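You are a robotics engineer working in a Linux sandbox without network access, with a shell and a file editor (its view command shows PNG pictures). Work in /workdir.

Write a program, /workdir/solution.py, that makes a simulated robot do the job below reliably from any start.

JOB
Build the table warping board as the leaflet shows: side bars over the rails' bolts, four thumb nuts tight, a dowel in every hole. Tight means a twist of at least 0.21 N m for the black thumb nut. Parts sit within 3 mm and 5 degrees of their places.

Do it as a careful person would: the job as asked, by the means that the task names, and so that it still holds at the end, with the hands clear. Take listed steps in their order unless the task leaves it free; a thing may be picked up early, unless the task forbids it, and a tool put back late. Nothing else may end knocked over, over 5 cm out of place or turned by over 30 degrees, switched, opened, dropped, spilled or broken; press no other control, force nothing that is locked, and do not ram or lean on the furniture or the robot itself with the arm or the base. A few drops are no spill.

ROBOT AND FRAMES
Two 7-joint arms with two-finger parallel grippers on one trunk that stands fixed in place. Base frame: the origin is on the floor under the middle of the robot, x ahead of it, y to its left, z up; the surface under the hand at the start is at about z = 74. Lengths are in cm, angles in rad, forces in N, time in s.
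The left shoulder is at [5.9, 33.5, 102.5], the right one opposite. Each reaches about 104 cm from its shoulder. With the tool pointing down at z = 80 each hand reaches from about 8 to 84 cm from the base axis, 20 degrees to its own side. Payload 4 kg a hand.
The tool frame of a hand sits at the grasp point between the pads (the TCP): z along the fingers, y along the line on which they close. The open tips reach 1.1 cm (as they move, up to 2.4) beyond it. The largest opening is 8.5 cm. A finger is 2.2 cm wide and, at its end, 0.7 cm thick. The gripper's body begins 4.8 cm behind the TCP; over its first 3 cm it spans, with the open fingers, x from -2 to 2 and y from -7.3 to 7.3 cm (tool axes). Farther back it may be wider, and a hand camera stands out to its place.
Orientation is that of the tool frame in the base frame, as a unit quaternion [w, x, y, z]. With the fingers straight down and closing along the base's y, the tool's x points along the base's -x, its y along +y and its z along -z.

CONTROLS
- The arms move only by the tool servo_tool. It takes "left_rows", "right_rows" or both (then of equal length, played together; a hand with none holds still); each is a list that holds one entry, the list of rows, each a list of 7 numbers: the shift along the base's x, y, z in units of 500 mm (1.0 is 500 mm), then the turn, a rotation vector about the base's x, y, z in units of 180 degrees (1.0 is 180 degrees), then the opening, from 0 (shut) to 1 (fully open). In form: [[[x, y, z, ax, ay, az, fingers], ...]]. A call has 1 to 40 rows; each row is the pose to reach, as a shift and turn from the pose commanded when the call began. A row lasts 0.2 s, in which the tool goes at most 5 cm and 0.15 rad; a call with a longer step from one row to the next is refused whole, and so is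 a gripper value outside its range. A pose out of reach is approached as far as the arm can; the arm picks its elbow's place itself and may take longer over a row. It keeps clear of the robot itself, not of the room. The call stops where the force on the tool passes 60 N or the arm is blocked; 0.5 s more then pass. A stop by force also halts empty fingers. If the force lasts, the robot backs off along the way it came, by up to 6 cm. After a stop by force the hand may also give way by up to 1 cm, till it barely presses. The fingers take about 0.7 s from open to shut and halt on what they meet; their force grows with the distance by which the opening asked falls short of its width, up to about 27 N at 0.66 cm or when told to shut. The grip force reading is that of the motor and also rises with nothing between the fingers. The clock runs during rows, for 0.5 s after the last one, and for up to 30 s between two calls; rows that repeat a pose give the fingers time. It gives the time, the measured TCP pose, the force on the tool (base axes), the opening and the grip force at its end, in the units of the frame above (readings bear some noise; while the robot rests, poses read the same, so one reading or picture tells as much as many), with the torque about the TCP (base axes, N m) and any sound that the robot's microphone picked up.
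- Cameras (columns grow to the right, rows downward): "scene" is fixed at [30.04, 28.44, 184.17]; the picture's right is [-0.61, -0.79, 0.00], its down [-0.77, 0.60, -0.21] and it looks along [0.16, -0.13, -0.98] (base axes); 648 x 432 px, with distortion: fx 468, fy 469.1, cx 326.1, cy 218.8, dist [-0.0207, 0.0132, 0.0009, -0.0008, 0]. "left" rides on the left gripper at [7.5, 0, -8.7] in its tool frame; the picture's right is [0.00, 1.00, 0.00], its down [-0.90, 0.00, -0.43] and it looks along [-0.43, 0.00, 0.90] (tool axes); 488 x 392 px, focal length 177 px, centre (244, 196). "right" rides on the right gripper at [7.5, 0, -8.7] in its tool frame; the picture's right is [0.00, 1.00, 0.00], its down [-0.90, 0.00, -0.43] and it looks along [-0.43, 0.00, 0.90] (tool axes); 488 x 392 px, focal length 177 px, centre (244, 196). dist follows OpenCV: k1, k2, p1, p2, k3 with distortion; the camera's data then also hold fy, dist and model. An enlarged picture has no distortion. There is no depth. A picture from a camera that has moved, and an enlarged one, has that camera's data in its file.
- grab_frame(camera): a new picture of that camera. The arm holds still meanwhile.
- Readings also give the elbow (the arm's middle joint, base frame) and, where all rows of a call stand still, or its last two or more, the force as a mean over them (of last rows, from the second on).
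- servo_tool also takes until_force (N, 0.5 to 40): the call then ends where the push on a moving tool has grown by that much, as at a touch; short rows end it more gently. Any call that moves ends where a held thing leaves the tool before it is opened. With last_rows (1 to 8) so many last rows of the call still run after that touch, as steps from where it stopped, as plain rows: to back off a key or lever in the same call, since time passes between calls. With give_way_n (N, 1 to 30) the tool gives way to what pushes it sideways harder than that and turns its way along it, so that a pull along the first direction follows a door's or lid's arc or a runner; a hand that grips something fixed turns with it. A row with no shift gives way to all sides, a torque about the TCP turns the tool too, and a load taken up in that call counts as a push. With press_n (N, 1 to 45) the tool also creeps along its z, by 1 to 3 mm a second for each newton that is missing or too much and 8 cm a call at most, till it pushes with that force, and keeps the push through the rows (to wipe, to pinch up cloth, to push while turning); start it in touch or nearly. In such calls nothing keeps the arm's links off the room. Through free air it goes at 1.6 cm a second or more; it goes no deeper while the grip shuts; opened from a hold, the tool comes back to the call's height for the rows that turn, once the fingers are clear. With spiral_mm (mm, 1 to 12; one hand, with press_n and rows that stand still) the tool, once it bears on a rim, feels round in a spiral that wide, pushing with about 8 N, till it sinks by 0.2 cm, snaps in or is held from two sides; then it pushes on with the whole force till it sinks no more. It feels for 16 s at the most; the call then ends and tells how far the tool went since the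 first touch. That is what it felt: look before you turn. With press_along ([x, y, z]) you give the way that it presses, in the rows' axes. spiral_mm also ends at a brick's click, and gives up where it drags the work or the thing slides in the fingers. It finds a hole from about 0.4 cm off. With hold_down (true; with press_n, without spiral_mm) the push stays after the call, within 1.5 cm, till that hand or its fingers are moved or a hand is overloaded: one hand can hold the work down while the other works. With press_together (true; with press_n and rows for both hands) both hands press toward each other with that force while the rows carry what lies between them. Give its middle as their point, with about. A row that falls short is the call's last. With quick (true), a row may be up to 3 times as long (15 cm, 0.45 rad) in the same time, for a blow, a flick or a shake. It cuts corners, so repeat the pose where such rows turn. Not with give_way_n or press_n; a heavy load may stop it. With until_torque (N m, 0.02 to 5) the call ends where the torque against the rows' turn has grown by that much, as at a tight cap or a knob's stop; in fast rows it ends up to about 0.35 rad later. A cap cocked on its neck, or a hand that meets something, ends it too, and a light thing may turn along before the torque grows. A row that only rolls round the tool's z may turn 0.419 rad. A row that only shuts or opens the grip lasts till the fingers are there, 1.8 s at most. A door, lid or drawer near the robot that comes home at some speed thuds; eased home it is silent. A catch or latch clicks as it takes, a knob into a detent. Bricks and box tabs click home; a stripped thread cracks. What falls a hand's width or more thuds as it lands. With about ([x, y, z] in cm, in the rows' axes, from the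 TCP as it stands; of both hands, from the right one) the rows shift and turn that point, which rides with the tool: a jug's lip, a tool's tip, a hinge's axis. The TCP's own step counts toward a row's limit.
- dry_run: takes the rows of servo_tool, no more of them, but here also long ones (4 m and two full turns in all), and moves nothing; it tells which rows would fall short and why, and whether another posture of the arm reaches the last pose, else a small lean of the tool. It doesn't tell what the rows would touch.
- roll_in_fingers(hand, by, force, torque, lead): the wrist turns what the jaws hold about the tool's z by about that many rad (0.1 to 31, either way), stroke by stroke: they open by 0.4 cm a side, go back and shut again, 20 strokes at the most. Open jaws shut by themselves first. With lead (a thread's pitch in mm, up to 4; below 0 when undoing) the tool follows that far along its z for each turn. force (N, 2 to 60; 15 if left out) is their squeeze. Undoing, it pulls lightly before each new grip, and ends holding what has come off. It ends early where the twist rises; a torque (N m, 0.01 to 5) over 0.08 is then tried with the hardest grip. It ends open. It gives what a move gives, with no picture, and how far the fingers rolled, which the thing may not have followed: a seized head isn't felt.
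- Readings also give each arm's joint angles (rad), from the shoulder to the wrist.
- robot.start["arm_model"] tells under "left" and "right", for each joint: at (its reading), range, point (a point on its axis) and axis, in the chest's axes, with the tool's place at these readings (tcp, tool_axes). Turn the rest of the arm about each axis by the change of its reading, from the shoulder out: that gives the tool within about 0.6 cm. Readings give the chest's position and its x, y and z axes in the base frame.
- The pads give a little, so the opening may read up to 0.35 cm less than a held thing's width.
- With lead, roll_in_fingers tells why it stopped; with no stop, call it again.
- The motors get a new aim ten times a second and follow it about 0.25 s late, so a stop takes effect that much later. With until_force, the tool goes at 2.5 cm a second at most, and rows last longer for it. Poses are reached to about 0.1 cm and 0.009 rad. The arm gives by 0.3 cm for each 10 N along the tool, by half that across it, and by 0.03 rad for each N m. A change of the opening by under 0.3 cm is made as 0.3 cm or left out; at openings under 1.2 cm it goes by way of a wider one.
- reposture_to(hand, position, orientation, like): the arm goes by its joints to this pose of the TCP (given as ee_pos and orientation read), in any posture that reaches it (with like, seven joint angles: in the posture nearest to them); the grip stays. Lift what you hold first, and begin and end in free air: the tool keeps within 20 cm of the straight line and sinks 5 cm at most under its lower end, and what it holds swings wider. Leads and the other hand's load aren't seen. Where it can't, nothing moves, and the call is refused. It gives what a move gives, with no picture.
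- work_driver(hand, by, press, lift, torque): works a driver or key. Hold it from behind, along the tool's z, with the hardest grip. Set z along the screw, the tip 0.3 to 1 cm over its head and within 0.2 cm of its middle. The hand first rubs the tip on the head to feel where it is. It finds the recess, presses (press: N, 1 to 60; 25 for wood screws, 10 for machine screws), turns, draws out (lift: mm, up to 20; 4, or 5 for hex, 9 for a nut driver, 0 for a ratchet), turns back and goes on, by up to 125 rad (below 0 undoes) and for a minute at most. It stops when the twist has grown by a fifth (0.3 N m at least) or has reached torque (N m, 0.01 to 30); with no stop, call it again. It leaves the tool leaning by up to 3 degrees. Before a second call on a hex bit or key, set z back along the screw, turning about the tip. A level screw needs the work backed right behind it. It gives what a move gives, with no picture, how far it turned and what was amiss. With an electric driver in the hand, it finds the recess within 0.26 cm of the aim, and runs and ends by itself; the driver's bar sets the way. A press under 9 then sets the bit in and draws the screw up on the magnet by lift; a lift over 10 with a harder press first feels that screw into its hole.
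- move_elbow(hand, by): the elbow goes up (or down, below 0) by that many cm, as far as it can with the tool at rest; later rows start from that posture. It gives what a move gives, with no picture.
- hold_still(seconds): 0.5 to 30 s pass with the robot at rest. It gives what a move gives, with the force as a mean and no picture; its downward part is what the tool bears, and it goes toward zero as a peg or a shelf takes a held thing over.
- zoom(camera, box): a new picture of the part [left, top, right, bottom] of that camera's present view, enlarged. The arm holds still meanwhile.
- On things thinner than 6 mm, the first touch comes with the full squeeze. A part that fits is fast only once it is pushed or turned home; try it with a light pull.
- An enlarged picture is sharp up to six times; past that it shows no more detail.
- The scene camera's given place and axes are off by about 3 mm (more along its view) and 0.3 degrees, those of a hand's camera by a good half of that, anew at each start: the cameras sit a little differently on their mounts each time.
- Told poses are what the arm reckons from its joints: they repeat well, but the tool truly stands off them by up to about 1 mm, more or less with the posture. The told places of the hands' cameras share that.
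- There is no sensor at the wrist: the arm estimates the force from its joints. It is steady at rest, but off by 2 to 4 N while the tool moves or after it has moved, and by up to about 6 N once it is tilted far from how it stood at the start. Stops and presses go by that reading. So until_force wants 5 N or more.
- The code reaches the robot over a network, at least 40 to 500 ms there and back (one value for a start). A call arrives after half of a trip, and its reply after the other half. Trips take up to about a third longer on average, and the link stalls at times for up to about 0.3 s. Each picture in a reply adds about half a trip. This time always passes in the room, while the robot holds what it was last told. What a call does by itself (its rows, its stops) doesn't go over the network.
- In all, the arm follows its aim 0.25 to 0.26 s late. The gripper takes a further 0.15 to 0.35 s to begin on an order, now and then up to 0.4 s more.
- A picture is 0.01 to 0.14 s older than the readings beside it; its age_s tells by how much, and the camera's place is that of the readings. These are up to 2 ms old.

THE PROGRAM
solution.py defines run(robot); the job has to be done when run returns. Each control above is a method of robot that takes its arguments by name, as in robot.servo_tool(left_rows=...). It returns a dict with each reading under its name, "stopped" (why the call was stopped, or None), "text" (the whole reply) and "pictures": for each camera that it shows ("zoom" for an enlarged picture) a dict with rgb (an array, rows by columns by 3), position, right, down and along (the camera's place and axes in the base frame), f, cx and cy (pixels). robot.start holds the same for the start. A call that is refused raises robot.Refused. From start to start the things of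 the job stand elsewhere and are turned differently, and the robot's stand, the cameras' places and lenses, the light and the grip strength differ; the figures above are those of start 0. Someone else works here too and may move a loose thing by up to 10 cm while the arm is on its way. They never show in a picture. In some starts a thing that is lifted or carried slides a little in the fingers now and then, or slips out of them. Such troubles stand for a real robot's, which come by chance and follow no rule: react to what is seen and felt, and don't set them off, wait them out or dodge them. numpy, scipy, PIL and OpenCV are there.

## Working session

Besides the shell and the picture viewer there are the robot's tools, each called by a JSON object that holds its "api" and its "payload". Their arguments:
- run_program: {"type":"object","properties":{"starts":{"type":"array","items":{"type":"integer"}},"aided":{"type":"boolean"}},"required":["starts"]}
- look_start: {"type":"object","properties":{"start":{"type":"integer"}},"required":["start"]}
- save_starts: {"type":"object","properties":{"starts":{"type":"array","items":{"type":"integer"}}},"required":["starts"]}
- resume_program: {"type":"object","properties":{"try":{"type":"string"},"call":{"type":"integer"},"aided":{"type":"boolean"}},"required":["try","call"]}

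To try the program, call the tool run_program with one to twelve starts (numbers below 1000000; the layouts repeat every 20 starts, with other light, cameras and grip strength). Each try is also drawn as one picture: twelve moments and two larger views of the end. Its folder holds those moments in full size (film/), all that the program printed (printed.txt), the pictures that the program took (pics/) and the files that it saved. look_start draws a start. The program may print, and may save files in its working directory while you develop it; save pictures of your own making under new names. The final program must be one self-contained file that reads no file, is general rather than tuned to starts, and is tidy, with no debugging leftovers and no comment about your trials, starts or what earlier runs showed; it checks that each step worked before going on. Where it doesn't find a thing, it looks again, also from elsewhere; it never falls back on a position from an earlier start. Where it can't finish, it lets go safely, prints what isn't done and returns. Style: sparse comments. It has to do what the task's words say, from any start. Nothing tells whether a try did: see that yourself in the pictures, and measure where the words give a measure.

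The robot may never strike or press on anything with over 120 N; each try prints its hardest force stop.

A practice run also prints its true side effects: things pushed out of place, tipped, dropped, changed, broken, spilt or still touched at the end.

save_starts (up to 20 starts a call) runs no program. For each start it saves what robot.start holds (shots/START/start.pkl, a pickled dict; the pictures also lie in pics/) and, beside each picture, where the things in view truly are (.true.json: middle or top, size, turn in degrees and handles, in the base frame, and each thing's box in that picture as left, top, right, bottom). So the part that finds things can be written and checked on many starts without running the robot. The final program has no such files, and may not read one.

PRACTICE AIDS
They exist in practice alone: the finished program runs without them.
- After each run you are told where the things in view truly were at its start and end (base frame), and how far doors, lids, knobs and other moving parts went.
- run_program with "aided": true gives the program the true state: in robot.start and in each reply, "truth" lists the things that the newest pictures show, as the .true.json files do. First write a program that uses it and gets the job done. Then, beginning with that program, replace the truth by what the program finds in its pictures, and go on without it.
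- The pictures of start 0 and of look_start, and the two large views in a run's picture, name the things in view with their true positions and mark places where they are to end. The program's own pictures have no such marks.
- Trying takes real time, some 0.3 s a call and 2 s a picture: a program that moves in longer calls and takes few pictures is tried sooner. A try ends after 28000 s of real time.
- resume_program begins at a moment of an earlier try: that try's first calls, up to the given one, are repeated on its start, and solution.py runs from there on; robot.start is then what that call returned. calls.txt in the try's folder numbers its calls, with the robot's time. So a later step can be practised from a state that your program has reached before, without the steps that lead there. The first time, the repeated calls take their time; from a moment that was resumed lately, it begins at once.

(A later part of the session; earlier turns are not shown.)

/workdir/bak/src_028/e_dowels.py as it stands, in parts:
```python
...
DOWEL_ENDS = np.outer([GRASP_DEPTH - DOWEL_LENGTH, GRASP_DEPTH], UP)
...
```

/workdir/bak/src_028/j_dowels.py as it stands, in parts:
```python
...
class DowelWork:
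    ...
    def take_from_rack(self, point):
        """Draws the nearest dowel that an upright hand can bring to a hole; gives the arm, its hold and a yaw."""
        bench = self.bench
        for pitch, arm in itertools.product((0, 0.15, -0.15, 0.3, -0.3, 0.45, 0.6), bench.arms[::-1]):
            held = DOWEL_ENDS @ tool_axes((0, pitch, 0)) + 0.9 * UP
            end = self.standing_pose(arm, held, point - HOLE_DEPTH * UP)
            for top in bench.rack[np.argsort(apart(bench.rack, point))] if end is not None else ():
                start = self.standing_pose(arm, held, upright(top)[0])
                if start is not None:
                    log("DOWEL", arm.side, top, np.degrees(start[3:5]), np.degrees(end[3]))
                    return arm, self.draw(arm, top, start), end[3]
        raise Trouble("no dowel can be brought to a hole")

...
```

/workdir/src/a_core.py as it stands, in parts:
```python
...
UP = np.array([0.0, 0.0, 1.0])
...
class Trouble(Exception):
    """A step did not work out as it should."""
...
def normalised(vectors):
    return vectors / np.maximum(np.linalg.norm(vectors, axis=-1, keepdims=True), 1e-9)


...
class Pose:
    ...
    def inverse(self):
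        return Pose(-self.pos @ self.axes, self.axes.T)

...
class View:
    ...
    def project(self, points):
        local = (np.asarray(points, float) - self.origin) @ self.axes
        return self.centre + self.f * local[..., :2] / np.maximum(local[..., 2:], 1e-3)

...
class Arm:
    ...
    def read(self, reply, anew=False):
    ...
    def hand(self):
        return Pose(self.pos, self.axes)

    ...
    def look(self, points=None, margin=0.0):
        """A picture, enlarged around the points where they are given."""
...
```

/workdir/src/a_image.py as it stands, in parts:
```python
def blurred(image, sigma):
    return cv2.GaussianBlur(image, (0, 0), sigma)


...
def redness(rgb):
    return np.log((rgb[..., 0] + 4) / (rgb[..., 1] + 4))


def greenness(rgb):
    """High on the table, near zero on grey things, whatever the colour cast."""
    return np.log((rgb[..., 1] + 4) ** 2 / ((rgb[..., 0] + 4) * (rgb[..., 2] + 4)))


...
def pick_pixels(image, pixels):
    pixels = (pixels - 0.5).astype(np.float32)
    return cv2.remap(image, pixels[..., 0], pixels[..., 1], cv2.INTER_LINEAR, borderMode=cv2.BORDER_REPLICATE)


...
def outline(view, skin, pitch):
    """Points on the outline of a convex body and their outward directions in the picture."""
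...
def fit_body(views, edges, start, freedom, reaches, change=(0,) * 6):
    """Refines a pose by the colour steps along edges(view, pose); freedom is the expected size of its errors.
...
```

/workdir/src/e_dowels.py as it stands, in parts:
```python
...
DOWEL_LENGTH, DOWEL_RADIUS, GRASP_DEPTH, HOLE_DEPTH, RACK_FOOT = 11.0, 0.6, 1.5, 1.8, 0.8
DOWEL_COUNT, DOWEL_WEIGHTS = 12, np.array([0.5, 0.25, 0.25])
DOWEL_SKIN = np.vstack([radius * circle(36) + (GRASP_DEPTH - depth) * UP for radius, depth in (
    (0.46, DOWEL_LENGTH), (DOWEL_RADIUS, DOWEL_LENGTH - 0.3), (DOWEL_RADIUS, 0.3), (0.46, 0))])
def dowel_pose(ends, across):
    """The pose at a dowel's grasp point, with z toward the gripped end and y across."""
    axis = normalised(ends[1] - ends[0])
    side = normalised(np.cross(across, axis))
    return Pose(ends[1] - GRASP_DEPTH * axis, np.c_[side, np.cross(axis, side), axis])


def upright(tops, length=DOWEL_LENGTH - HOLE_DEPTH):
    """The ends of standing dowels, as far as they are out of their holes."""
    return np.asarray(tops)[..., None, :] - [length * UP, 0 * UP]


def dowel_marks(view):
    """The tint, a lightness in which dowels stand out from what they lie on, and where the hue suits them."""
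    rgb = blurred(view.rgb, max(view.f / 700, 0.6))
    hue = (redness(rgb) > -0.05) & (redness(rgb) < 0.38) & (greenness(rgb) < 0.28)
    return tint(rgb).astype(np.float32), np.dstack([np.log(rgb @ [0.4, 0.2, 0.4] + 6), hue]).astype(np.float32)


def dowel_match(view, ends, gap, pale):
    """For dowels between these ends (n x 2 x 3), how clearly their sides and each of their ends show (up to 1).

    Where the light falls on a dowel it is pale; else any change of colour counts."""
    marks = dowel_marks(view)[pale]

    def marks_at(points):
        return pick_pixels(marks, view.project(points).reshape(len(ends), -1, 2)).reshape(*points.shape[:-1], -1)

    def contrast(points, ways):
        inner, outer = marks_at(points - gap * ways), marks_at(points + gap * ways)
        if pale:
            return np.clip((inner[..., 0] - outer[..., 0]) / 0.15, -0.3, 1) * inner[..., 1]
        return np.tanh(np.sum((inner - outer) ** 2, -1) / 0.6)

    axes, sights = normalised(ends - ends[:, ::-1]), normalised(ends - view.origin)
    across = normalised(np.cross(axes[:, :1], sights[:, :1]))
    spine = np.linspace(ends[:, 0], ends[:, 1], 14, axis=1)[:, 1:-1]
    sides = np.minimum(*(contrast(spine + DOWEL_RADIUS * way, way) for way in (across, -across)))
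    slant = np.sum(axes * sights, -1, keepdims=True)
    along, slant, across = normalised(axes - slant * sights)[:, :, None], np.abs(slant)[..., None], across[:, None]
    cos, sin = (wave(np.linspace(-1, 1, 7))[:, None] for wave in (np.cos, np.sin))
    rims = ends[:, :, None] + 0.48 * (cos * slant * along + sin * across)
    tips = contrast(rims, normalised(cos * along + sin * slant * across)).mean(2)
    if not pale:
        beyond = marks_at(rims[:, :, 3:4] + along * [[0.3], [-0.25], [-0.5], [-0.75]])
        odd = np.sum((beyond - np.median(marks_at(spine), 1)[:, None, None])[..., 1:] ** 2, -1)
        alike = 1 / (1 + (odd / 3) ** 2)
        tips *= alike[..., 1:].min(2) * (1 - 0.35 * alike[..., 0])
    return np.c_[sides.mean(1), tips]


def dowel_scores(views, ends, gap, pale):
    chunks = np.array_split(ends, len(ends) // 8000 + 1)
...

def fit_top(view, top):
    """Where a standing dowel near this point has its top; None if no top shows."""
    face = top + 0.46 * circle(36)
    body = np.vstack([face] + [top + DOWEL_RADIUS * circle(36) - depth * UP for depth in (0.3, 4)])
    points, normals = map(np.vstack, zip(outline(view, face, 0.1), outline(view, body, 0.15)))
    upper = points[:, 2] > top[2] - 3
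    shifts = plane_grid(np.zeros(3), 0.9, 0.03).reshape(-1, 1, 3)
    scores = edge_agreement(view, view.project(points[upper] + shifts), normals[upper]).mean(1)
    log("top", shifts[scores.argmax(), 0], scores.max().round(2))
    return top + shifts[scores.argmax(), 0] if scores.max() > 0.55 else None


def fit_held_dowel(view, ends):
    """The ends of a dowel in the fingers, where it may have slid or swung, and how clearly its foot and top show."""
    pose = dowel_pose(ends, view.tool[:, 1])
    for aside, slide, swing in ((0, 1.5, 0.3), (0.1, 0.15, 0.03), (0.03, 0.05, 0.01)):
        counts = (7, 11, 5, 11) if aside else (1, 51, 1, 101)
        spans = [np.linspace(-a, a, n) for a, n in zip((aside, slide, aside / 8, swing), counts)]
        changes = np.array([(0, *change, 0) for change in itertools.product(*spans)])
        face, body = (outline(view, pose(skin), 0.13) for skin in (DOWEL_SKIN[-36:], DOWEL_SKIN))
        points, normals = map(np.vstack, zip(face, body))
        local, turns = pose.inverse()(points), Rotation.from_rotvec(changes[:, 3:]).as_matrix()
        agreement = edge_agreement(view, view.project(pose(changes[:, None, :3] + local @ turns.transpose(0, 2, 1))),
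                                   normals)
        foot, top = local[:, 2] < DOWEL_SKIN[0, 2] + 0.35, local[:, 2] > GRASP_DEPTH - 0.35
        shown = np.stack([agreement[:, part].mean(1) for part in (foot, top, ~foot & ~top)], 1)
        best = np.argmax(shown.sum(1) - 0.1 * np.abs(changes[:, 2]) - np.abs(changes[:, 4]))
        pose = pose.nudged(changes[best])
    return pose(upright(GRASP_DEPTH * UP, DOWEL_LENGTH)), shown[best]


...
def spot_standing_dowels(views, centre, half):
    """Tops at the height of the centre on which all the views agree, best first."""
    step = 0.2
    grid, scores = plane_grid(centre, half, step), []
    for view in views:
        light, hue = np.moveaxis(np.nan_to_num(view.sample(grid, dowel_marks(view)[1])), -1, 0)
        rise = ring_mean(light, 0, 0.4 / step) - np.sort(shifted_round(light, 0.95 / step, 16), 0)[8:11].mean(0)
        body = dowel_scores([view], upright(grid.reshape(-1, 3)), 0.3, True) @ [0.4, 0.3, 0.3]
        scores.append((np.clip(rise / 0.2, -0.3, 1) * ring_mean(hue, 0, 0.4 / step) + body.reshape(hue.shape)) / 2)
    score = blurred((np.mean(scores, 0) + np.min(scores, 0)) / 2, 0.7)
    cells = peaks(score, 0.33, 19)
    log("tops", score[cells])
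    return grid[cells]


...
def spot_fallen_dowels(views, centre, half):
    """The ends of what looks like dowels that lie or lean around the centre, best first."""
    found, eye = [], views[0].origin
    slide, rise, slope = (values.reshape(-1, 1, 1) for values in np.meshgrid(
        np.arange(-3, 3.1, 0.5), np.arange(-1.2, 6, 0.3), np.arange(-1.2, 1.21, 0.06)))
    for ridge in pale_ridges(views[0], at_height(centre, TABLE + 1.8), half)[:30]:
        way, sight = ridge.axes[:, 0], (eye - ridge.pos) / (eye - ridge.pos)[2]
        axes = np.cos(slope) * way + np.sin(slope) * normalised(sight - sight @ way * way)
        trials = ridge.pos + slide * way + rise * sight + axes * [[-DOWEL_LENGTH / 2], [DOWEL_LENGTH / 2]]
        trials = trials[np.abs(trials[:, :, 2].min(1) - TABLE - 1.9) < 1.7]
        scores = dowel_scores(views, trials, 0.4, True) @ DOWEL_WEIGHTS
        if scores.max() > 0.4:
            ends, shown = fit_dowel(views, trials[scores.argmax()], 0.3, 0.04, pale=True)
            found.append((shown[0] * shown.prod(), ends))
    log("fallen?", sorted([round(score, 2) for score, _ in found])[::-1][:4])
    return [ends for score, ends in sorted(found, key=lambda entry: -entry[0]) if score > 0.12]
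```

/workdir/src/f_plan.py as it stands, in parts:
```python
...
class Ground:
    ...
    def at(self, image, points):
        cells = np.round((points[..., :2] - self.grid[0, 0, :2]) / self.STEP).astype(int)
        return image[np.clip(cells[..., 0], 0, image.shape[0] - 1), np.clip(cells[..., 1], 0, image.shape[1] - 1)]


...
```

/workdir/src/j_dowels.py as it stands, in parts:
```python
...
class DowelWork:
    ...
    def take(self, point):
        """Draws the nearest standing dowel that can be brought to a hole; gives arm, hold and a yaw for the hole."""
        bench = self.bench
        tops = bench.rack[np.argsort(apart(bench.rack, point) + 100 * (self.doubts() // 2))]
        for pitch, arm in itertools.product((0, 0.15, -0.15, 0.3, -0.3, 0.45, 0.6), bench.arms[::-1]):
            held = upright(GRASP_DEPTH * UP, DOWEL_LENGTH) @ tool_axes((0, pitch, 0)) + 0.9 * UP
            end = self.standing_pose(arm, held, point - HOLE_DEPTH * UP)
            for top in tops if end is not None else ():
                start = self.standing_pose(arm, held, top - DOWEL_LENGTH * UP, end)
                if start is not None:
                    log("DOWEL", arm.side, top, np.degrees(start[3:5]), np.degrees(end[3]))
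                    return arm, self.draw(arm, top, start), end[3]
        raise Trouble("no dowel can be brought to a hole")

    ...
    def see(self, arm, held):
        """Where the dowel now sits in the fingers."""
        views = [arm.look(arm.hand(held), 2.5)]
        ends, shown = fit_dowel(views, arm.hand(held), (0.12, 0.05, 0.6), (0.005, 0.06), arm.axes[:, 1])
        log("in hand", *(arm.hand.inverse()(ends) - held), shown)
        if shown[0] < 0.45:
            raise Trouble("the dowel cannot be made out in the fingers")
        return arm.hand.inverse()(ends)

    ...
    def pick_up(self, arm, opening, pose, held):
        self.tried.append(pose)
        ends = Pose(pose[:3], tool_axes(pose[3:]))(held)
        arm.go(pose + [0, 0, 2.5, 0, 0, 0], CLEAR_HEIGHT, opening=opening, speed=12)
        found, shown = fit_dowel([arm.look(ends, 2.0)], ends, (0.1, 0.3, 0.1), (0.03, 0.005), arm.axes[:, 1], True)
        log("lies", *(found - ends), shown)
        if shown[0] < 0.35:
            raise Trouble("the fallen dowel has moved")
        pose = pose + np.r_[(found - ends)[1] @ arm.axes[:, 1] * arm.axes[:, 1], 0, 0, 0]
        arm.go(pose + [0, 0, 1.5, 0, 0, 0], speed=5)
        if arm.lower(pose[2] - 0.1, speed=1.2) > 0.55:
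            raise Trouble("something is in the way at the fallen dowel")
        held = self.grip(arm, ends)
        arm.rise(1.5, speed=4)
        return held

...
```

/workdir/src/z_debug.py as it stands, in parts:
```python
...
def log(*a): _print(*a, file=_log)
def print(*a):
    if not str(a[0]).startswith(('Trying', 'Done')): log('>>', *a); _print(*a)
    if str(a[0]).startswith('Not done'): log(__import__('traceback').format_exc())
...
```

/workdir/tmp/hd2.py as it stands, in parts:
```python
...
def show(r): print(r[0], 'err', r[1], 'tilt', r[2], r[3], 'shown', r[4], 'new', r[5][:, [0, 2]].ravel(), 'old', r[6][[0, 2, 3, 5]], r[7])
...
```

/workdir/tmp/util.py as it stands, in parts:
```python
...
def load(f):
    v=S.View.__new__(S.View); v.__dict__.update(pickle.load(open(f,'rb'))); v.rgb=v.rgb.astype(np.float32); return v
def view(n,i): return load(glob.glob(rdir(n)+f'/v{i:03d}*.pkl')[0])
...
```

View /workdir/tmp/m.png

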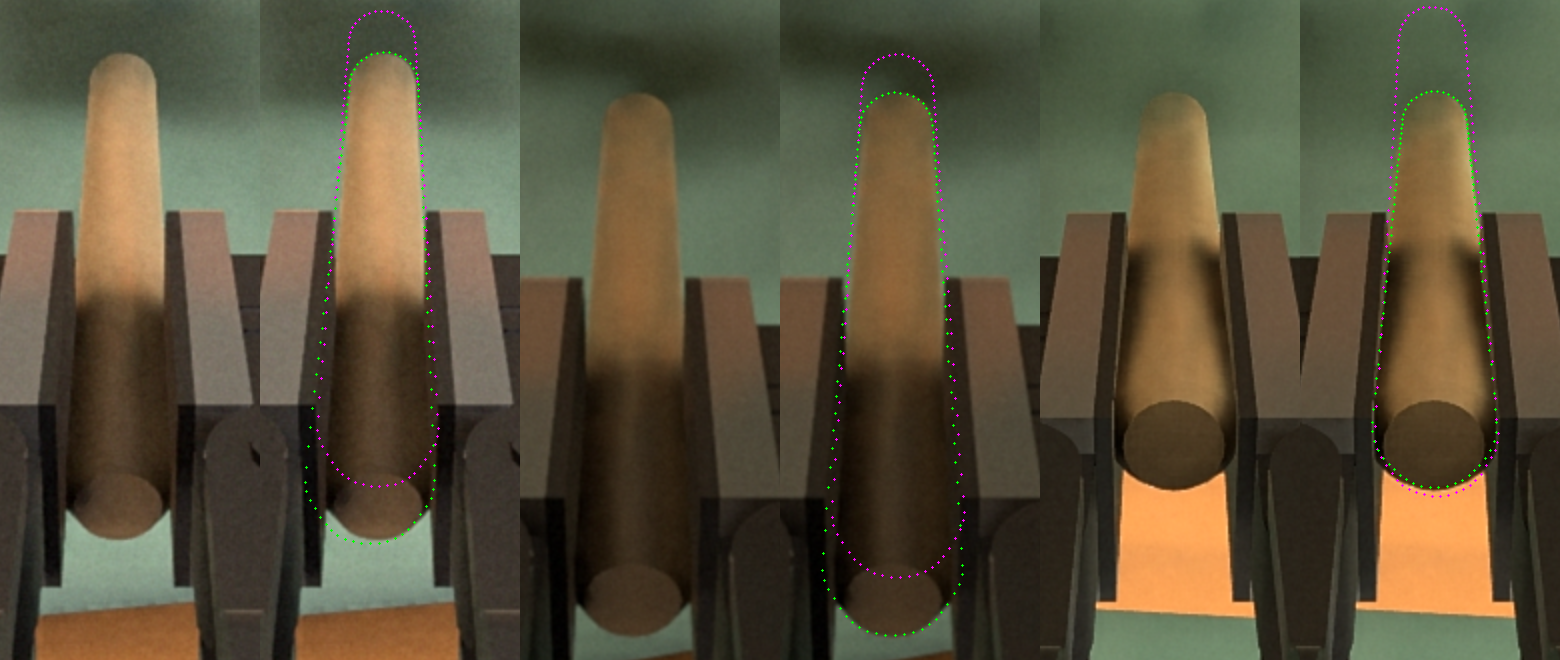

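```bash
cd /workdir && for s in 114:135 114:167 119:199 103:207 103:452; do r=${s%:*}; v=${s#*:}; echo == $s; W=150 ./lv 039_start$r | grep -B7 -A4 -m1 "v$v\b" | cut -c1-170; done; cat lv
```

```text
== 114:135
== 114:167
== 119:199
== 103:207
== 103:452
#!/bin/bash
# log with view/call numbers
grep -vE '^  \[' /workdir/runs/$1/log.txt | awk '/^  view/{v=$2; c=$4; next} {print v"/"c": "$0}' | sed -E 's/([0-9]\.[0-9]{3})[0-9]+/\1/g; s/^(.*carry [0-9]+) .*/\1/' | cut -c1-${W:-140}
```

```bash
cd /workdir && for s in 114:135 114:167 119:199 103:207 103:452; do r=${s%:*}; v=${s#*:}; echo == $s; W=150 ./lv 039_start$r | grep -B8 -A6 -m1 -E "^$v/.*in hand" | cut -c1-170; done
```

```text
== 114:135
133/467: lies [ 0.03 -0.01 -0.01] [ 0.02 -0.01 -0.  ] [1. 1. 1.]
133/467: at fallen 0.149
133/467: carry 28
133/467: set down 0.059
133/467: STATE 478
133/467: DOWEL left [42.78 24.86 85.  ] [166.77   0.  ] 176.626
134/480: in rack [ 0.86 -0.15 -0.03] [ 0.55 -0.12 -0.02] [0.95 0.9  0.98] [1.   0.74 0.45]
134/480: carry 4
135/487: in hand [-0.57  0.01 -0.45] [-0.31  0.   -0.45] [1.   0.95 0.75]
135/487: carry 5
136/491: hole [-0.12  0.03  0.  ] 1.0
136/491: settled 0 0.046
136/491: dowel down 2.304
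136/491: carry 5
137/497: in hand [-0.12 -0.01  0.09] [-0.08  0.    0.09] [1.   0.95 0.96]
== 114:167
165/589: at fallen 0.018
165/589: carry 24
165/589: set down 0.025
165/589: STATE 600
165/589: DOWEL left [42.64 24.97 85.  ] [166.89   0.  ] 170.816
165/589: unwound [-0.12  0.07 -0.12  1.55  0.01  1.53  0.01]
166/607: in rack [ 0.72 -0.06 -0.03] [ 0.5  -0.05 -0.02] [0.97 0.9  0.94] [1.   0.8  0.26]
166/607: carry 4
167/614: in hand [-0.54  0.02 -0.38] [-0.3  -0.   -0.38] [0.98 0.94 0.77]
167/614: carry 5
168/618: hole [-0.07  0.02  0.  ] 1.0
168/618: settled 0 0.046
168/618: dowel down 0.442
168/618: pushed 0.452
169/625: stands [-0.03  0.03  0.07] [ 0.1  -0.    0.07] [1.   0.81 0.96]
== 119:199
194/735: tops [0.85 0.78 0.78 0.78 0.7  0.68 0.65 0.63 0.61]
194/735: rack 9 [[39.7, -10.5], [44.1, -14.9], [39.5, -14.9], [44.1, -10.3], [39.5, -19.3], [44.1, -19.3], [48.7, -10.3], [48.7, -14.9], [48.5, -19.3]
197/742: tops [0.75]
197/742: stands [-0.06  0.12  0.31] [-0.1   0.15  0.31] [1.   0.44 0.83]
197/742: STATE 742
197/742: DOWEL left [50.17 20.63 85.  ] [163.83   0.  ] 165.088
198/744: in rack [ 0.58 -0.07 -0.03] [ 0.12  0.14 -0.02] [1.   1.   0.74] [1.   0.65 0.14]
198/744: carry 3
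199/751: in hand [-0.46 -0.04 -0.36] [-0.18  0.04 -0.36] [1.   0.96 0.79]
199/751: carry 5
200/755: hole [0.07 0.02 0.  ] 1.0
200/755: settled 1 0.027
200/755: dowel down 0.315
200/755: pushed 0.315
201/763: stands [ 0.07 -0.06  0.03] [ 0.15 -0.03  0.03] [0.96 0.88 0.96]
== 103:207
205/725: lies [-0.03  0.04 -0.05] [-0.02  0.04 -0.05] [1. 1. 1.]
205/725: at fallen -0.012
205/725: carry 20
205/725: set down -0.092
205/725: STATE 736
205/725: DOWEL left [45.73 15.4  85.  ] [155.57   0.  ] 165.671
206/740: in rack [ 0.66 -0.26 -0.02] [-0.04 -0.03  0.01] [0.84 0.8  0.81] [1.   0.38 0.33]
206/740: carry 4
207/747: in hand [-0.53  0.01 -0.36] [-0.32 -0.05 -0.36] [0.99 0.95 0.75]
207/747: carry 5
208/751: hole [-0.06  0.16  0.  ] 1.0
208/751: settled 0 0.046
208/751: dowel down 0.324
208/751: pushed 0.234
209/758: stands [-0.03  0.08 -0.06] [ 0.11  0.   -0.06] [0.96 0.8  0.95]
== 103:452
449/1421: settled 0 0.04
449/1421: dowel down -0.024
449/1421: pushed -0.054
450/1428: stands [-0.06 -0.   -0.  ] [-0.01 -0.04 -0.  ] [1.   0.5  0.41]
450/1428: STATE 1428
450/1428: DOWEL right [ 53.69 -19.17  85.8 ] [196.57   0.  ] 215.208
451/1431: in rack [ 0.58  0.38 -0.03] [ 0.09  0.2  -0.01] [0.79 0.23 1.  ] [0.75 0.28 0.32]
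451/1431: carry 14
452/1438: in hand [-0.5   0.   -0.55] [-0.14 -0.01 -0.55] [1.   0.91 0.82]
452/1438: carry 5
453/1442: hole [0.09 0.16 0.  ] 1.0
453/1442: settled 0 0.041
453/1442: dowel down 0.437
453/1442: pushed 0.427
454/1449: stands [0.09 0.06 0.13] [ 0.01 -0.01  0.13] [1.   0.27 0.96]
```

```bash
cd /workdir/tmp && python3 - <<'EOF'
import pickle, numpy as np
np.set_printoptions(precision=2, suppress=True, linewidth=200)
rows = pickle.load(open('hd.pkl','rb'))
sel = [r for r in rows if r[4][0] > .5]
for r in sorted(sel, key=lambda r: -abs(r[1][0]))[7:30]:
    print(r[0], 'err', r[1], 'tilt', r[2], r[3], 'shown', r[4], 'new', r[5][:, [0, 2]].ravel(), 'old', r[6][[0, 2, 3, 5]], r[7])
print('slid')
for r in sorted(sel, key=lambda r: -np.abs(r[5]).max())[:30]:
    print(r[0], 'err', r[1], 'tilt', r[2], r[3], 'new', r[5][:, [0, 2]].ravel())
EOF
```

```text
39.119:199 err [ 0.41  0.03 -0.79] tilt 1.6 0 shown [0.98 0.54 0.89] new [-0.29 -0.71  0.04 -0.71] old [-0.46 -0.36 -0.18 -0.36] 0.0
39.103:468 err [ 0.4  0.  -0.5] tilt 2.5 0 shown [0.91 0.59 0.91] new [-0.34 -0.51  0.05 -0.5 ] old [-0.49 -0.52 -0.07 -0.52] 0.0
41.302:140 err [-0.4   0.05  0.6 ] tilt 8.3 9 shown [0.94 0.8  0.86] new [-1.65 -0.24  0.26 -0.08] old [-0.5  -0.5   0.15 -0.46] 0.0
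41.302:138 err [-0.18 -0.01  0.27] tilt 5.5 6 shown [0.94 0.85 0.9 ] new [-0.96 -0.03  0.16  0.03] old [-0.34 -0.47 -0.05 -0.46] 0.0
39.107:177 err [-0.15 -0.11  0.22] tilt 1.0 0 shown [0.92 0.83 0.93] new [ 0.2   0.19 -0.06  0.15] old [ 0.11 -0.15  0.15 -0.15] 0.15
41.227:150 err [-0.15 -0.02  0.11] tilt 0.7 0 shown [0.92 0.61 0.92] new [ 0.02  0.05 -0.    0.05] old [ 0.02 -0.01  0.15 -0.01] 0.0
32.4:255 err [-0.15  0.17 -0.04] tilt 0.6 0 shown [0.96 0.77 0.95] new [ 0.19 -0.03 -0.03 -0.03] old [ 0.04 -0.07  0.04 -0.07] 0.0
41.305:120 err [-0.15  0.08  0.12] tilt 0.8 0 shown [0.96 0.78 0.9 ] new [ 0.15  0.1  -0.02  0.1 ] old [ 0.04  0.05 -0.03  0.05] 0.0
39.114:113 err [-0.14  0.    0.18] tilt 0.9 0 shown [0.97 0.77 0.89] new [ 0.21  0.09 -0.03  0.09] old [ 0.01  0.13 -0.07  0.13] 0.0
32.4:164 err [ 0.14 -0.08 -0.03] tilt 0.3 0 shown [0.96 0.65 0.96] new [ 0.08  0.01 -0.01  0.01] old [-0.09  0.04 -0.07  0.04] 0.0
41.305:124 err [-0.14  0.    0.1 ] tilt 0.8 0 shown [0.97 0.75 0.9 ] new [ 0.15  0.12 -0.02  0.12] old [0.07 0.04 0.04 0.04] 0.0
39.114:171 err [-0.13 -0.01  0.09] tilt 0.7 0 shown [0.89 0.76 0.92] new [ 0.08  0.11 -0.01  0.11] old [ 0.04 -0.06  0.09 -0.06] 0.0
32.17:533 err [ 0.13  0.1  -0.05] tilt 0.4 180 shown [0.93 0.69 0.94] new [-0.02  0.    0.    0.  ] old [-0.02 -0.02  0.08 -0.02] 0.0
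41.227:142 err [-0.12  0.01  0.16] tilt 0.6 0 shown [0.85 0.73 0.91] new [ 0.06  0.19 -0.01  0.19] old [-0.01  0.15  0.1   0.15] 0.0
41.305:140 err [-0.12 -0.02  0.04] tilt 0.4 0 shown [0.9  0.7  0.89] new [ 0.08  0.02 -0.01  0.02] old [ 0.04 -0.08  0.1  -0.08] 0.0
32.17:204 err [ 0.11  0.02 -0.06] tilt 0.5 0 shown [0.94 0.74 0.93] new [ 0.11  0.03 -0.02  0.03] old [0.02 0.03 0.02 0.03] 0.0
39.103:432 err [-0.11 -0.04  0.01] tilt 0.4 0 shown [0.9  0.75 0.92] new [ 0.1   0.02 -0.01  0.02] old [0.07 0.03 0.05 0.03] 0.0
39.119:183 err [-0.11  0.08  0.1 ] tilt 0.9 0 shown [0.98 0.75 0.92] new [ 0.11  0.07 -0.02  0.07] old [0.01 0.06 0.02 0.07] 0.0
41.227:158 err [-0.11  0.05  0.12] tilt 0.4 0 shown [0.9  0.75 0.88] new [-0.01  0.08 -0.01  0.08] old [-0.03  0.09  0.07  0.1 ] 0.15
39.119:187 err [-0.11  0.02  0.01] tilt 0.6 0 shown [0.98 0.75 0.91] new [ 0.06  0.08 -0.01  0.08] old [-0.01  0.05 -0.01  0.06] 0.0
32.0:188 err [-0.11 -0.05  0.04] tilt 0.4 0 shown [0.97 0.82 0.91] new [ 0.06  0.14 -0.03  0.13] old [ 0.05 -0.07  0.11 -0.06] 0.15
32.0:155 err [-0.11 -0.01  0.17] tilt 0.2 0 shown [0.96 0.76 0.94] new [ 0.06  0.15 -0.01  0.15] old [ 0.07 -0.02  0.15 -0.02] 0.0
41.227:178 err [-0.11 -0.01  0.1 ] tilt 0.3 0 shown [0.92 0.72 0.88] new [-0.04  0.12  0.01  0.12] old [-0.01 -0.01  0.12 -0.01] 0.0
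slid
41.302:140 err [-0.4   0.05  0.6 ] tilt 8.3 9 new [-1.65 -0.24  0.26 -0.08]
41.302:138 err [-0.18 -0.01  0.27] tilt 5.5 6 new [-0.96 -0.03  0.16  0.03]
39.114:137 err [ 0.63 -0.02 -0.91] tilt 1.6 1 new [-0.49 -0.81  0.08 -0.8 ]
39.114:135 err [ 0.58 -0.03 -0.82] tilt 3.0 0 new [-0.51 -0.76  0.08 -0.75]
39.114:167 err [ 0.57  0.01 -0.75] tilt 2.4 179 new [-0.44 -0.74  0.07 -0.73]
39.103:207 err [ 0.54 -0.05 -0.7 ] tilt 2.4 0 new [-0.42 -0.72  0.06 -0.71]
39.119:199 err [ 0.41  0.03 -0.79] tilt 1.6 0 new [-0.29 -0.71  0.04 -0.71]
39.103:452 err [ 0.47  0.08 -0.68] tilt 2.6 0 new [-0.46 -0.68  0.07 -0.67]
39.103:464 err [ 0.42 -0.   -0.7 ] tilt 2.3 0 new [-0.42 -0.67  0.07 -0.66]
39.103:468 err [ 0.4  0.  -0.5] tilt 2.5 0 new [-0.34 -0.51  0.05 -0.5 ]
39.103:472 err [ 0.47 -0.03 -0.68] tilt 2.3 0 new [-0.42 -0.5   0.06 -0.49]
41.302:136 err [-0.07  0.    0.16] tilt 5.6 6 new [-0.49  0.18  0.08  0.19]
39.114:113 err [-0.14  0.    0.18] tilt 0.9 0 new [ 0.21  0.09 -0.03  0.09]
41.302:172 err [-0.08  0.04  0.15] tilt 4.2 5 new [-0.21  0.07  0.03  0.07]
39.107:177 err [-0.15 -0.11  0.22] tilt 1.0 0 new [ 0.2   0.19 -0.06  0.15]
41.227:142 err [-0.12  0.01  0.16] tilt 0.6 0 new [ 0.06  0.19 -0.01  0.19]
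41.231:132 err [-0.09 -0.05  0.04] tilt 4.8 5 new [-0.19 -0.    0.03  0.  ]
32.4:255 err [-0.15  0.17 -0.04] tilt 0.6 0 new [ 0.19 -0.03 -0.03 -0.03]
39.107:185 err [ 0.04 -0.19  0.04] tilt 0.4 0 new [ 0.09  0.18 -0.01  0.18]
39.114:141 err [-0.03  0.04  0.05] tilt 0.6 0 new [ 0.17  0.09 -0.03  0.09]
39.114:179 err [-0.06 -0.01  0.15] tilt 0.6 0 new [ 0.17  0.12 -0.03  0.12]
32.4:251 err [0.01 0.06 0.01] tilt 0.8 0 new [ 0.17  0.01 -0.03  0.01]
41.302:134 err [-0.09  0.04  0.01] tilt 0.4 0 new [ 0.08  0.17 -0.01  0.17]
41.227:146 err [ 0.01 -0.02  0.09] tilt 0.7 0 new [-0.04  0.16  0.01  0.16]
32.17:121 err [0.06 0.06 0.08] tilt 0.8 0 new [ 0.15  0.07 -0.02  0.07]
41.231:126 err [-0.08 -0.    0.13] tilt 0.9 0 new [ 0.15  0.06 -0.02  0.06]
41.305:124 err [-0.14  0.    0.1 ] tilt 0.8 0 new [ 0.15  0.12 -0.02  0.12]
41.305:120 err [-0.15  0.08  0.12] tilt 0.8 0 new [ 0.15  0.1  -0.02  0.1 ]
39.114:199 err [-0.05 -0.02  0.11] tilt 0.9 0 new [ 0.15  0.1  -0.02  0.1 ]
32.4:247 err [ 0.01  0.05 -0.05] tilt 0.4 0 new [ 0.15 -0.03 -0.02 -0.03]
```

```bash
cd /workdir && grep -n "dowel_marks\|dowel_match\|dowel_scores\|fit_dowel(" src/*.py && python3 - <<'EOF'
import re
p='src/e_dowels.py'; s=open(p).read()
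a=s.index('def dowel_marks'); b=s.index('def fit_top')
s=s[:a]+'''def dowel_marks(view):
    """A lightness in which dowels stand out from what they lie on, and where the hue suits them."""
    rgb = blurred(view.rgb, max(view.f / 700, 0.6))
    hue = (redness(rgb) > -0.05) & (redness(rgb) < 0.38) & (greenness(rgb) < 0.28)
    return np.dstack([np.log(rgb @ [0.4, 0.2, 0.4] + 6), hue]).astype(np.float32)


def dowel_match(view, ends, gap):
    """For dowels between these ends (n x 2 x 3), how clearly their sides and each of their ends show (up to 1)."""
    marks = dowel_marks(view)

    def contrast(points, ways):
        inner, outer = (pick_pixels(marks, view.project(points + side * ways).reshape(len(ends), -1, 2))
                        .reshape(*points.shape[:-1], 2) for side in (-gap, gap))
        return np.clip((inner[..., 0] - outer[..., 0]) / 0.15, -0.3, 1) * inner[..., 1]

    axes, sights = normalised(ends - ends[:, ::-1]), normalised(ends - view.origin)
    across = normalised(np.cross(axes[:, :1], sights[:, :1]))
    spine = np.linspace(ends[:, 0], ends[:, 1], 14, axis=1)[:, 1:-1]
    sides = np.minimum(*(contrast(spine + DOWEL_RADIUS * way, way) for way in (across, -across)))
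    slant = np.sum(axes * sights, -1, keepdims=True)
    along, slant, across = normalised(axes - slant * sights)[:, :, None], np.abs(slant)[..., None], across[:, None]
    cos, sin = (wave(np.linspace(-1, 1, 7))[:, None] for wave in (np.cos, np.sin))
    rims = ends[:, :, None] + 0.48 * (cos * slant * along + sin * across)
    return np.c_[sides.mean(1), contrast(rims, normalised(cos * along + sin * slant * across)).mean(2)]


def dowel_scores(views, ends, gap):
    chunks = np.array_split(ends, len(ends) // 8000 + 1)
    return np.vstack([np.mean([dowel_match(view, chunk, gap) for view in views], 0) for chunk in chunks])


def fit_dowel(views, ends, shift, tilt, across=(0.6, 0.8, 0)):
    """Finds a dowel near these ends, given how far off its grasp point and its lean may be (y lies across).

    Also tells how clearly its sides and ends show."""
    start, freedom = dowel_pose(ends, across), np.r_[np.broadcast_to(shift, 3), np.broadcast_to(tilt, 2), 0.001]
    change, draws = np.zeros(6), freedom * np.random.default_rng(0).normal(size=(3000, 6))
    for share, gap in ((1.3, 0.3), (0.6, 0.18), (0.3, 0.1)):
        trials = change + share * draws
        axes = Rotation.from_rotvec(trials[:, 3:]).apply(UP)
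        scores = dowel_scores(views, start(trials[:, None, :3] + DOWEL_ENDS[:, 2:] * axes[:, None]), gap)
        change = trials[np.argmax(scores @ DOWEL_WEIGHTS - 0.005 * np.sum((trials / freedom) ** 2, 1))]
    pose, _ = fit_body(views, lambda view, at: outline(view, at(DOWEL_SKIN), 0.4), start, freedom, (0.15, 0.07), change)
    return pose(DOWEL_ENDS), np.maximum(dowel_scores(views, pose(DOWEL_ENDS)[None], 0.25)[0], 0)


'''+s[b:]
s=s.replace('''DOWEL_SKIN = np.vstack(''','''DOWEL_ENDS = np.array([GRASP_DEPTH - DOWEL_LENGTH, GRASP_DEPTH])[:, None] * UP
DOWEL_SKIN = np.vstack(''')
s=s.replace('return pose(upright(GRASP_DEPTH * UP, DOWEL_LENGTH)), shown[best]','return pose(DOWEL_ENDS), shown[best, [0, 2]].min()')
s=s.replace('where it may have slid or swung, and how clearly its foot and top show.','where it may have slid or swung, and how clearly it shows (up to 1).')
s=s.replace('dowel_marks(view)[1]','dowel_marks(view)')
s=s.replace('0.3, True) @','0.3) @').replace('0.4, True) @','0.4) @').replace(', pale=True)',')')
open(p,'w').write(s)
p='src/j_dowels.py'; s=open(p).read()
a=s.index('        views = [arm.look(arm.hand(held), 2.5)]'); b=s.index('            raise Trouble("the dowel cannot be made out')
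s=s[:a]+'''        ends, shown = fit_held_dowel(arm.look(arm.hand(held), 2.5), arm.hand(held))
        log("in hand", *(arm.hand.inverse()(ends) - held), round(shown, 2))
        if shown < 0.55:
'''+s[b:]
s=s.replace('held = upright(GRASP_DEPTH * UP, DOWEL_LENGTH) @ tool_axes','held = DOWEL_ENDS @ tool_axes')
s=s.replace(', pale=True)',')').replace('arm.axes[:, 1], True)','arm.axes[:, 1])')
s=s.replace('''        if shown[0] < 0.35:
            raise Trouble("the fallen dowel has moved")
        pose = pose + np.r_[(found - ends)[1] @ arm.axes[:, 1] * arm.axes[:, 1], 0, 0, 0]
''','''        if shown[0] > 0.35:
            pose = pose + np.r_[(found - ends)[1] @ arm.axes[:, 1] * arm.axes[:, 1], 0, 0, 0]
''')
open(p,'w').write(s)
EOF
grep -n "pale" src/*.py; grep -n "fit_dowel(" src/*.py; grep -n "fallen\|lies" runs/041_start302/log.txt | head -30
```

```text
src/e_dowels.py:22:def dowel_marks(view):
src/e_dowels.py:29:def dowel_match(view, ends, gap, pale):
src/e_dowels.py:33:    marks = dowel_marks(view)[pale]
src/e_dowels.py:61:def dowel_scores(views, ends, gap, pale):
src/e_dowels.py:63:    return np.vstack([np.mean([dowel_match(view, chunk, gap, pale) for view in views], 0) for chunk in chunks])
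src/e_dowels.py:66:def fit_dowel(views, ends, shift, tilt, across=(0.6, 0.8, 0), pale=False):
src/e_dowels.py:81:        scores = dowel_scores(views, start(trials[:, None, :3] + local[:, 2:] * axes[:, None]), gap, pale)
src/e_dowels.py:84:    return pose(local), np.maximum(dowel_scores(views, pose(local)[None], 0.25 if pale else 0.12, pale)[0], 0)
src/e_dowels.py:130:        light, hue = np.moveaxis(np.nan_to_num(view.sample(grid, dowel_marks(view)[1])), -1, 0)
src/e_dowels.py:132:        body = dowel_scores([view], upright(grid.reshape(-1, 3)), 0.3, True) @ [0.4, 0.3, 0.3]
src/e_dowels.py:142:    marks, found, ridges = dowel_marks(view)[1], [], []
src/e_dowels.py:166:        scores = dowel_scores(views, trials, 0.4, True) @ DOWEL_WEIGHTS
src/e_dowels.py:168:            ends, shown = fit_dowel(views, trials[scores.argmax()], 0.3, 0.04, pale=True)
src/j_dowels.py:150:        ends, shown = fit_dowel(views, arm.hand(held), (0.12, 0.05, 0.6), (0.005, 0.06), arm.axes[:, 1])
src/j_dowels.py:206:        ends, shown = fit_dowel(views, guess, shift, 0.05, pale=True)
src/j_dowels.py:296:        found, shown = fit_dowel([arm.look(ends, 2.0)], ends, (0.1, 0.3, 0.1), (0.03, 0.005), arm.axes[:, 1], True)
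src/e_dowels.py:123:def pale_ridges(view, centre, half):
src/e_dowels.py:144:    for ridge in pale_ridges(views[0], at_height(centre, TABLE + 1.8), half)[:30]:
src/e_dowels.py:55:def fit_dowel(views, ends, shift, tilt, across=(0.6, 0.8, 0)):
src/e_dowels.py:151:            ends, shown = fit_dowel(views, trials[scores.argmax()], 0.3, 0.04)
src/j_dowels.py:205:        ends, shown = fit_dowel(views, guess, shift, 0.05)
src/j_dowels.py:295:        found, shown = fit_dowel([arm.look(ends, 2.0)], ends, (0.1, 0.3, 0.1), (0.03, 0.005), arm.axes[:, 1])
92:  [116] l [54.5  20.04 77.09] [90.2  0.2  0. ] F [ 0.8 -0.9 -2.4] M [0.08, 0.0, 0.03] w 4.02 j [-0.2  0.9 -0.7  1.6  0.8  0.9  0.7] stopped in row 3 (left hand): the force on the tool changed by as much as was asked; the commanded pose now lies on the row's line, as far along as the tool got
93:  [118] l [54.49 20.07 77.09] [90.2  0.2  0. ] F [ 0.5 -0.8 -2.3] M [0.08, -0.07, 0.05] w 4.02 j [-0.2  0.9 -0.7  1.6  0.8  0.9  0.7] stopped in row 2 (left hand): the force on the tool changed by as much as was asked; the commanded pose now lies on the row's line, as far along as the tool got
117:  [150] l [30.47 20.03 77.12] [90.2  0.6  0.1] F [ 0.2 -0.2 -1.6] M [0.17, -0.03, -0.12] w 4.02 j [ 0.1  0.6 -0.5  2.4  0.9  0.3  0.2] stopped in row 3 (left hand): the force on the tool changed by as much as was asked; the commanded pose now lies on the row's line, as far along as the tool got
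118:  [151] l [30.49 20.03 77.09] [90.2  0.6  0.1] F [ 0.7  0.1 -2.1] M [0.19, -0.06, -0.1] w 4.02 j [ 0.1  0.6 -0.5  2.4  0.9  0.3  0.2] stopped in row 2 (left hand): the force on the tool changed by as much as was asked; the commanded pose now lies on the row's line, as far along as the tool got
142:  [185] l [42.53  4.06 77.06] [179.9  -0.   -0.1] F [-0.1 -1.   1.3] M [0.1, 0.02, -0.03] w 4.02 j [ 0.4  0.8 -0.3  1.8  0.4  0.7 -1. ] stopped in row 13 (left hand): the force on the tool changed by as much as was asked; the commanded pose now lies on the row's line, as far along as the tool got
143:  [187] l [42.53  4.06 77.06] [179.9  -0.   -0.1] F [-0.1 -1.   1.2] M [0.1, 0.04, -0.05] w 4.02 j [ 0.4  0.8 -0.3  1.8  0.4  0.7 -1. ] stopped in row 2 (left hand): the force on the tool changed by as much as was asked; the commanded pose now lies on the row's line, as far along as the tool got
167:  [218] l [42.38 36.1  77.72] [179.8   0.5   0.1] F [ 2.  -0.7 -0.3] M [0.11, 0.0, -0.01] w 4.02 j [-0.2  0.6 -0.2  2.1  0.2  0.4 -0.1] stopped in row 11 (left hand): the force on the tool changed by as much as was asked; the commanded pose now lies on the row's line, as far along as the tool got
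168:  [219] l [42.39 36.09 77.72] [179.9   0.6  -0.1] F [ 0.7 -0.5  1.5] M [0.1, 0.18, -0.06] w 4.02 j [-0.2  0.6 -0.2  2.1  0.2  0.4 -0.1] stopped in row 2 (left hand): the force on the tool changed by as much as was asked; the commanded pose now lies on the row's line, as far along as the tool got
239:  [315] r [54.49  3.96 79.78] [218.   -0.4  -0.3] F [-0.5  1.8  1.9] M [-0.23, -0.01, 0.2] w 2.81 j [ 0.5  1.  -0.3  1.2  0.3  1.1 -0.2] stopped in row 7 (right hand): the force on the tool changed by as much as was asked; the commanded pose now lies on the row's line, as far along as the tool got
240:  [317] r [54.49  3.96 79.78] [218.   -0.4  -0.1] F [-0.5  1.7  1.8] M [-0.22, -0.04, 0.2] w 2.81 j [ 0.5  1.  -0.3  1.2  0.3  1.1 -0.2] stopped in row 4 (right hand): the force on the tool changed by as much as was asked; the commanded pose now lies on the row's line, as far along as the tool got
394:  [746] l [30.38  3.99 79.76] [129.7   0.8   0.5] F [0.5 0.7 0.5] M [-0.02, 0.08, 0.09] w 2.81 j [ 0.6  0.6 -0.4  2.1  0.4  0.5 -0.4] stopped in row 6 (left hand): the force on the tool changed by as much as was asked; the commanded pose now lies on the row's line, as far along as the tool got
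395:  [748] l [30.37  3.99 79.75] [129.7   0.7   0.4] F [ 0.1  0.6 -0.1] M [0.0, 0.05, 0.11] w 2.81 j [ 0.6  0.6 -0.4  2.1  0.4  0.5 -0.4] stopped in row 3 (left hand): the force on the tool changed by as much as was asked; the commanded pose now lies on the row's line, as far along as the tool got
476:  [1017] l [54.88 35.73 79.69] [183.1   0.1   0.3] F [ 0.8 -0.2  1.2] M [0.24, -0.02, 0.12] w 2.81 j [-0.   0.7  0.   1.7 -0.1  0.7  0.1] stopped in row 7 (left hand): the force on the tool changed by as much as was asked; the commanded pose now lies on the row's line, as far along as the tool got
477:  [1018] l [54.88 35.73 79.69] [183.1   0.1   0.3] F [ 0.7 -0.1  1.2] M [0.22, -0.02, 0.13] w 2.81 j [-0.   0.7  0.   1.7 -0.1  0.7  0.1] stopped in row 3 (left hand): the force on the tool changed by as much as was asked; the commanded pose now lies on the row's line, as far along as the tool got
587:  [1331] l [30.79 36.01 79.81] [220.3   0.7  -0.1] F [ 1.5 -0.5  1.7] M [0.25, 0.1, 0.08] w 2.77 j [-0.2  0.4 -0.1  2.5  0.2  0.3 -0.7] stopped in row 6 (left hand): the force on the tool changed by as much as was asked; the commanded pose now lies on the row's line, as far along as the tool got
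588:  [1332] l [30.79 36.01 79.81] [220.3   0.7  -0.1] F [ 1.2 -0.7  2.1] M [0.23, 0.09, 0.07] w 2.77 j [-0.2  0.4 -0.1  2.5  0.2  0.3 -0.7] stopped in row 3 (left hand): the force on the tool changed by as much as was asked; the commanded pose now lies on the row's line, as far along as the tool got
682:  [1581] l [54.52 29.95 85.08] [176.   -0.1  -0.1] F [ 1.5 -1.1  1.4] M [0.3, 0.05, 0.12] w 1.17 j [ 0.2  0.6  0.3  1.7 -0.2  0.9  0.2] stopped in row 8 (left hand): the force on the tool changed by as much as was asked; the commanded pose now lies on the row's line, as far along as the tool got
683:  [1582] l [54.53 29.97 85.08] [175.9   0.    0. ] F [ 1.1 -0.9  1. ] M [0.28, 0.01, 0.14] w 1.17 j [ 0.2  0.6  0.3  1.7 -0.2  0.9  0.2] stopped in row 3 (left hand): the force on the tool changed by as much as was asked; the commanded pose now lies on the row's line, as far along as the tool got
685:  [1584] l [54.54 29.96 85.07] [175.9   0.1  -0. ] F [ 1.  -1.   0.9] M [0.23, -0.07, 0.11] w 1.17 j [ 0.2  0.6  0.3  1.7 -0.2  0.9  0.2] stopped in row 3 (left hand): the force on the tool changed by as much as was asked; the commanded pose now lies on the row's line, as far along as the tool got
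715:  [1609] l [54.41 24.98 85.04] [170.2  -0.1   0.1] F [ 0.2 -0.2  0. ] M [0.13, -0.16, 0.04] w 1.21 j [ 0.3  0.6  0.2  1.6 -0.2  0.9  0.2] stopped in row 8 (left hand): the force on the tool changed by as much as was asked; the commanded pose now lies on the row's line, as far along as the tool got
716:  [1610] l [54.43 24.94 85.04] [170.2  -0.1   0. ] F [0.  0.  0.7] M [0.12, -0.18, 0.05] w 1.21 j [ 0.3  0.6  0.2  1.6 -0.2  0.9  0.2] stopped in row 3 (left hand): the force on the tool changed by as much as was asked; the commanded pose now lies on the row's line, as far along as the tool got
718:  [1612] l [54.44 24.93 85.  ] [170.2  -0.1   0. ] F [1.6 0.1 1.5] M [0.08, -0.02, -0.02] w 1.21 j [ 0.3  0.6  0.2  1.6 -0.2  0.9  0.2] stopped in row 3 (left hand): the force on the tool changed by as much as was asked; the commanded pose now lies on the row's line, as far along as the tool got
747:  [1635] l [54.33 19.98 85.03] [164.4   0.5  -0.1] F [ 0.4 -0.4  1. ] M [0.16, -0.07, 0.02] w 1.21 j [ 0.4  0.7  0.2  1.6 -0.1  0.9  0.1] stopped in row 8 (left hand): the force on the tool changed by as much as was asked; the commanded pose now lies on the row's line, as far along as the tool got
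748:  [1637] l [54.37 19.98 85.03] [164.4   0.5   0.1] F [ 1.  -1.6  0.6] M [0.3, -0.15, 0.02] w 1.21 j [ 0.4  0.7  0.2  1.6 -0.1  0.9  0.1] stopped in row 3 (left hand): the force on the tool changed by as much as was asked; the commanded pose now lies on the row's line, as far along as the tool got
750:  [1638] l [54.37 19.98 85.02] [164.4   0.5   0.1] F [ 1.5 -0.5  0.8] M [0.08, -0.09, 0.02] w 1.21 j [ 0.4  0.7  0.2  1.6 -0.1  0.9  0.1] stopped in row 3 (left hand): the force on the tool changed by as much as was asked; the commanded pose now lies on the row's line, as far along as the tool got
781:  [1668] r [30.22 11.92 84.99] [242.   0.   0.] F [-0.5  1.8  1.7] M [-0.16, -0.27, 0.12] w 1.17 j [ 1.   0.7 -0.2  1.6  0.1  0.9 -0.1] stopped in row 7 (right hand): the force on the tool changed by as much as was asked; the commanded pose now lies on the row's line, as far along as the tool got
782:  [1669] r [30.27 11.97 84.99] [241.8   0.3   0. ] F [-0.2  2.   1.9] M [-0.03, -0.36, 0.04] w 1.17 j [ 1.   0.7 -0.2  1.6  0.1  0.9 -0.1] stopped in row 3 (right hand): the force on the tool changed by as much as was asked; the commanded pose now lies on the row's line, as far along as the tool got
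784:  [1671] r [30.27 12.02 84.98] [241.8   0.2   0.1] F [-0.3  1.2  1.6] M [0.09, -0.39, 0.0] w 1.17 j [ 1.   0.7 -0.2  1.6  0.1  0.9 -0.1] stopped in row 4 (right hand): the force on the tool changed by as much as was asked; the commanded pose now lies on the row's line, as far along as the tool got
816:  [1706] l [35.95 36.08 84.97] [185.3   0.3   0.4] F [0.3 0.5 1.4] M [-0.07, -0.11, -0.03] w 1.21 j [-0.   0.3  0.1  2.3 -0.1  0.6  0.1] stopped in row 8 (left hand): the force on the tool changed by as much as was asked; the commanded pose now lies on the row's line, as far along as the tool got
817:  [1708] l [36.   36.08 84.96] [185.2   0.3   0.4] F [1.8 0.7 1.6] M [-0.11, 0.12, -0.14] w 1.21 j [-0.   0.3  0.1  2.3 -0.1  0.6  0.1] stopped in row 3 (left hand): the force on the tool changed by as much as was asked; the commanded pose now lies on the row's line, as far along as the tool got
```

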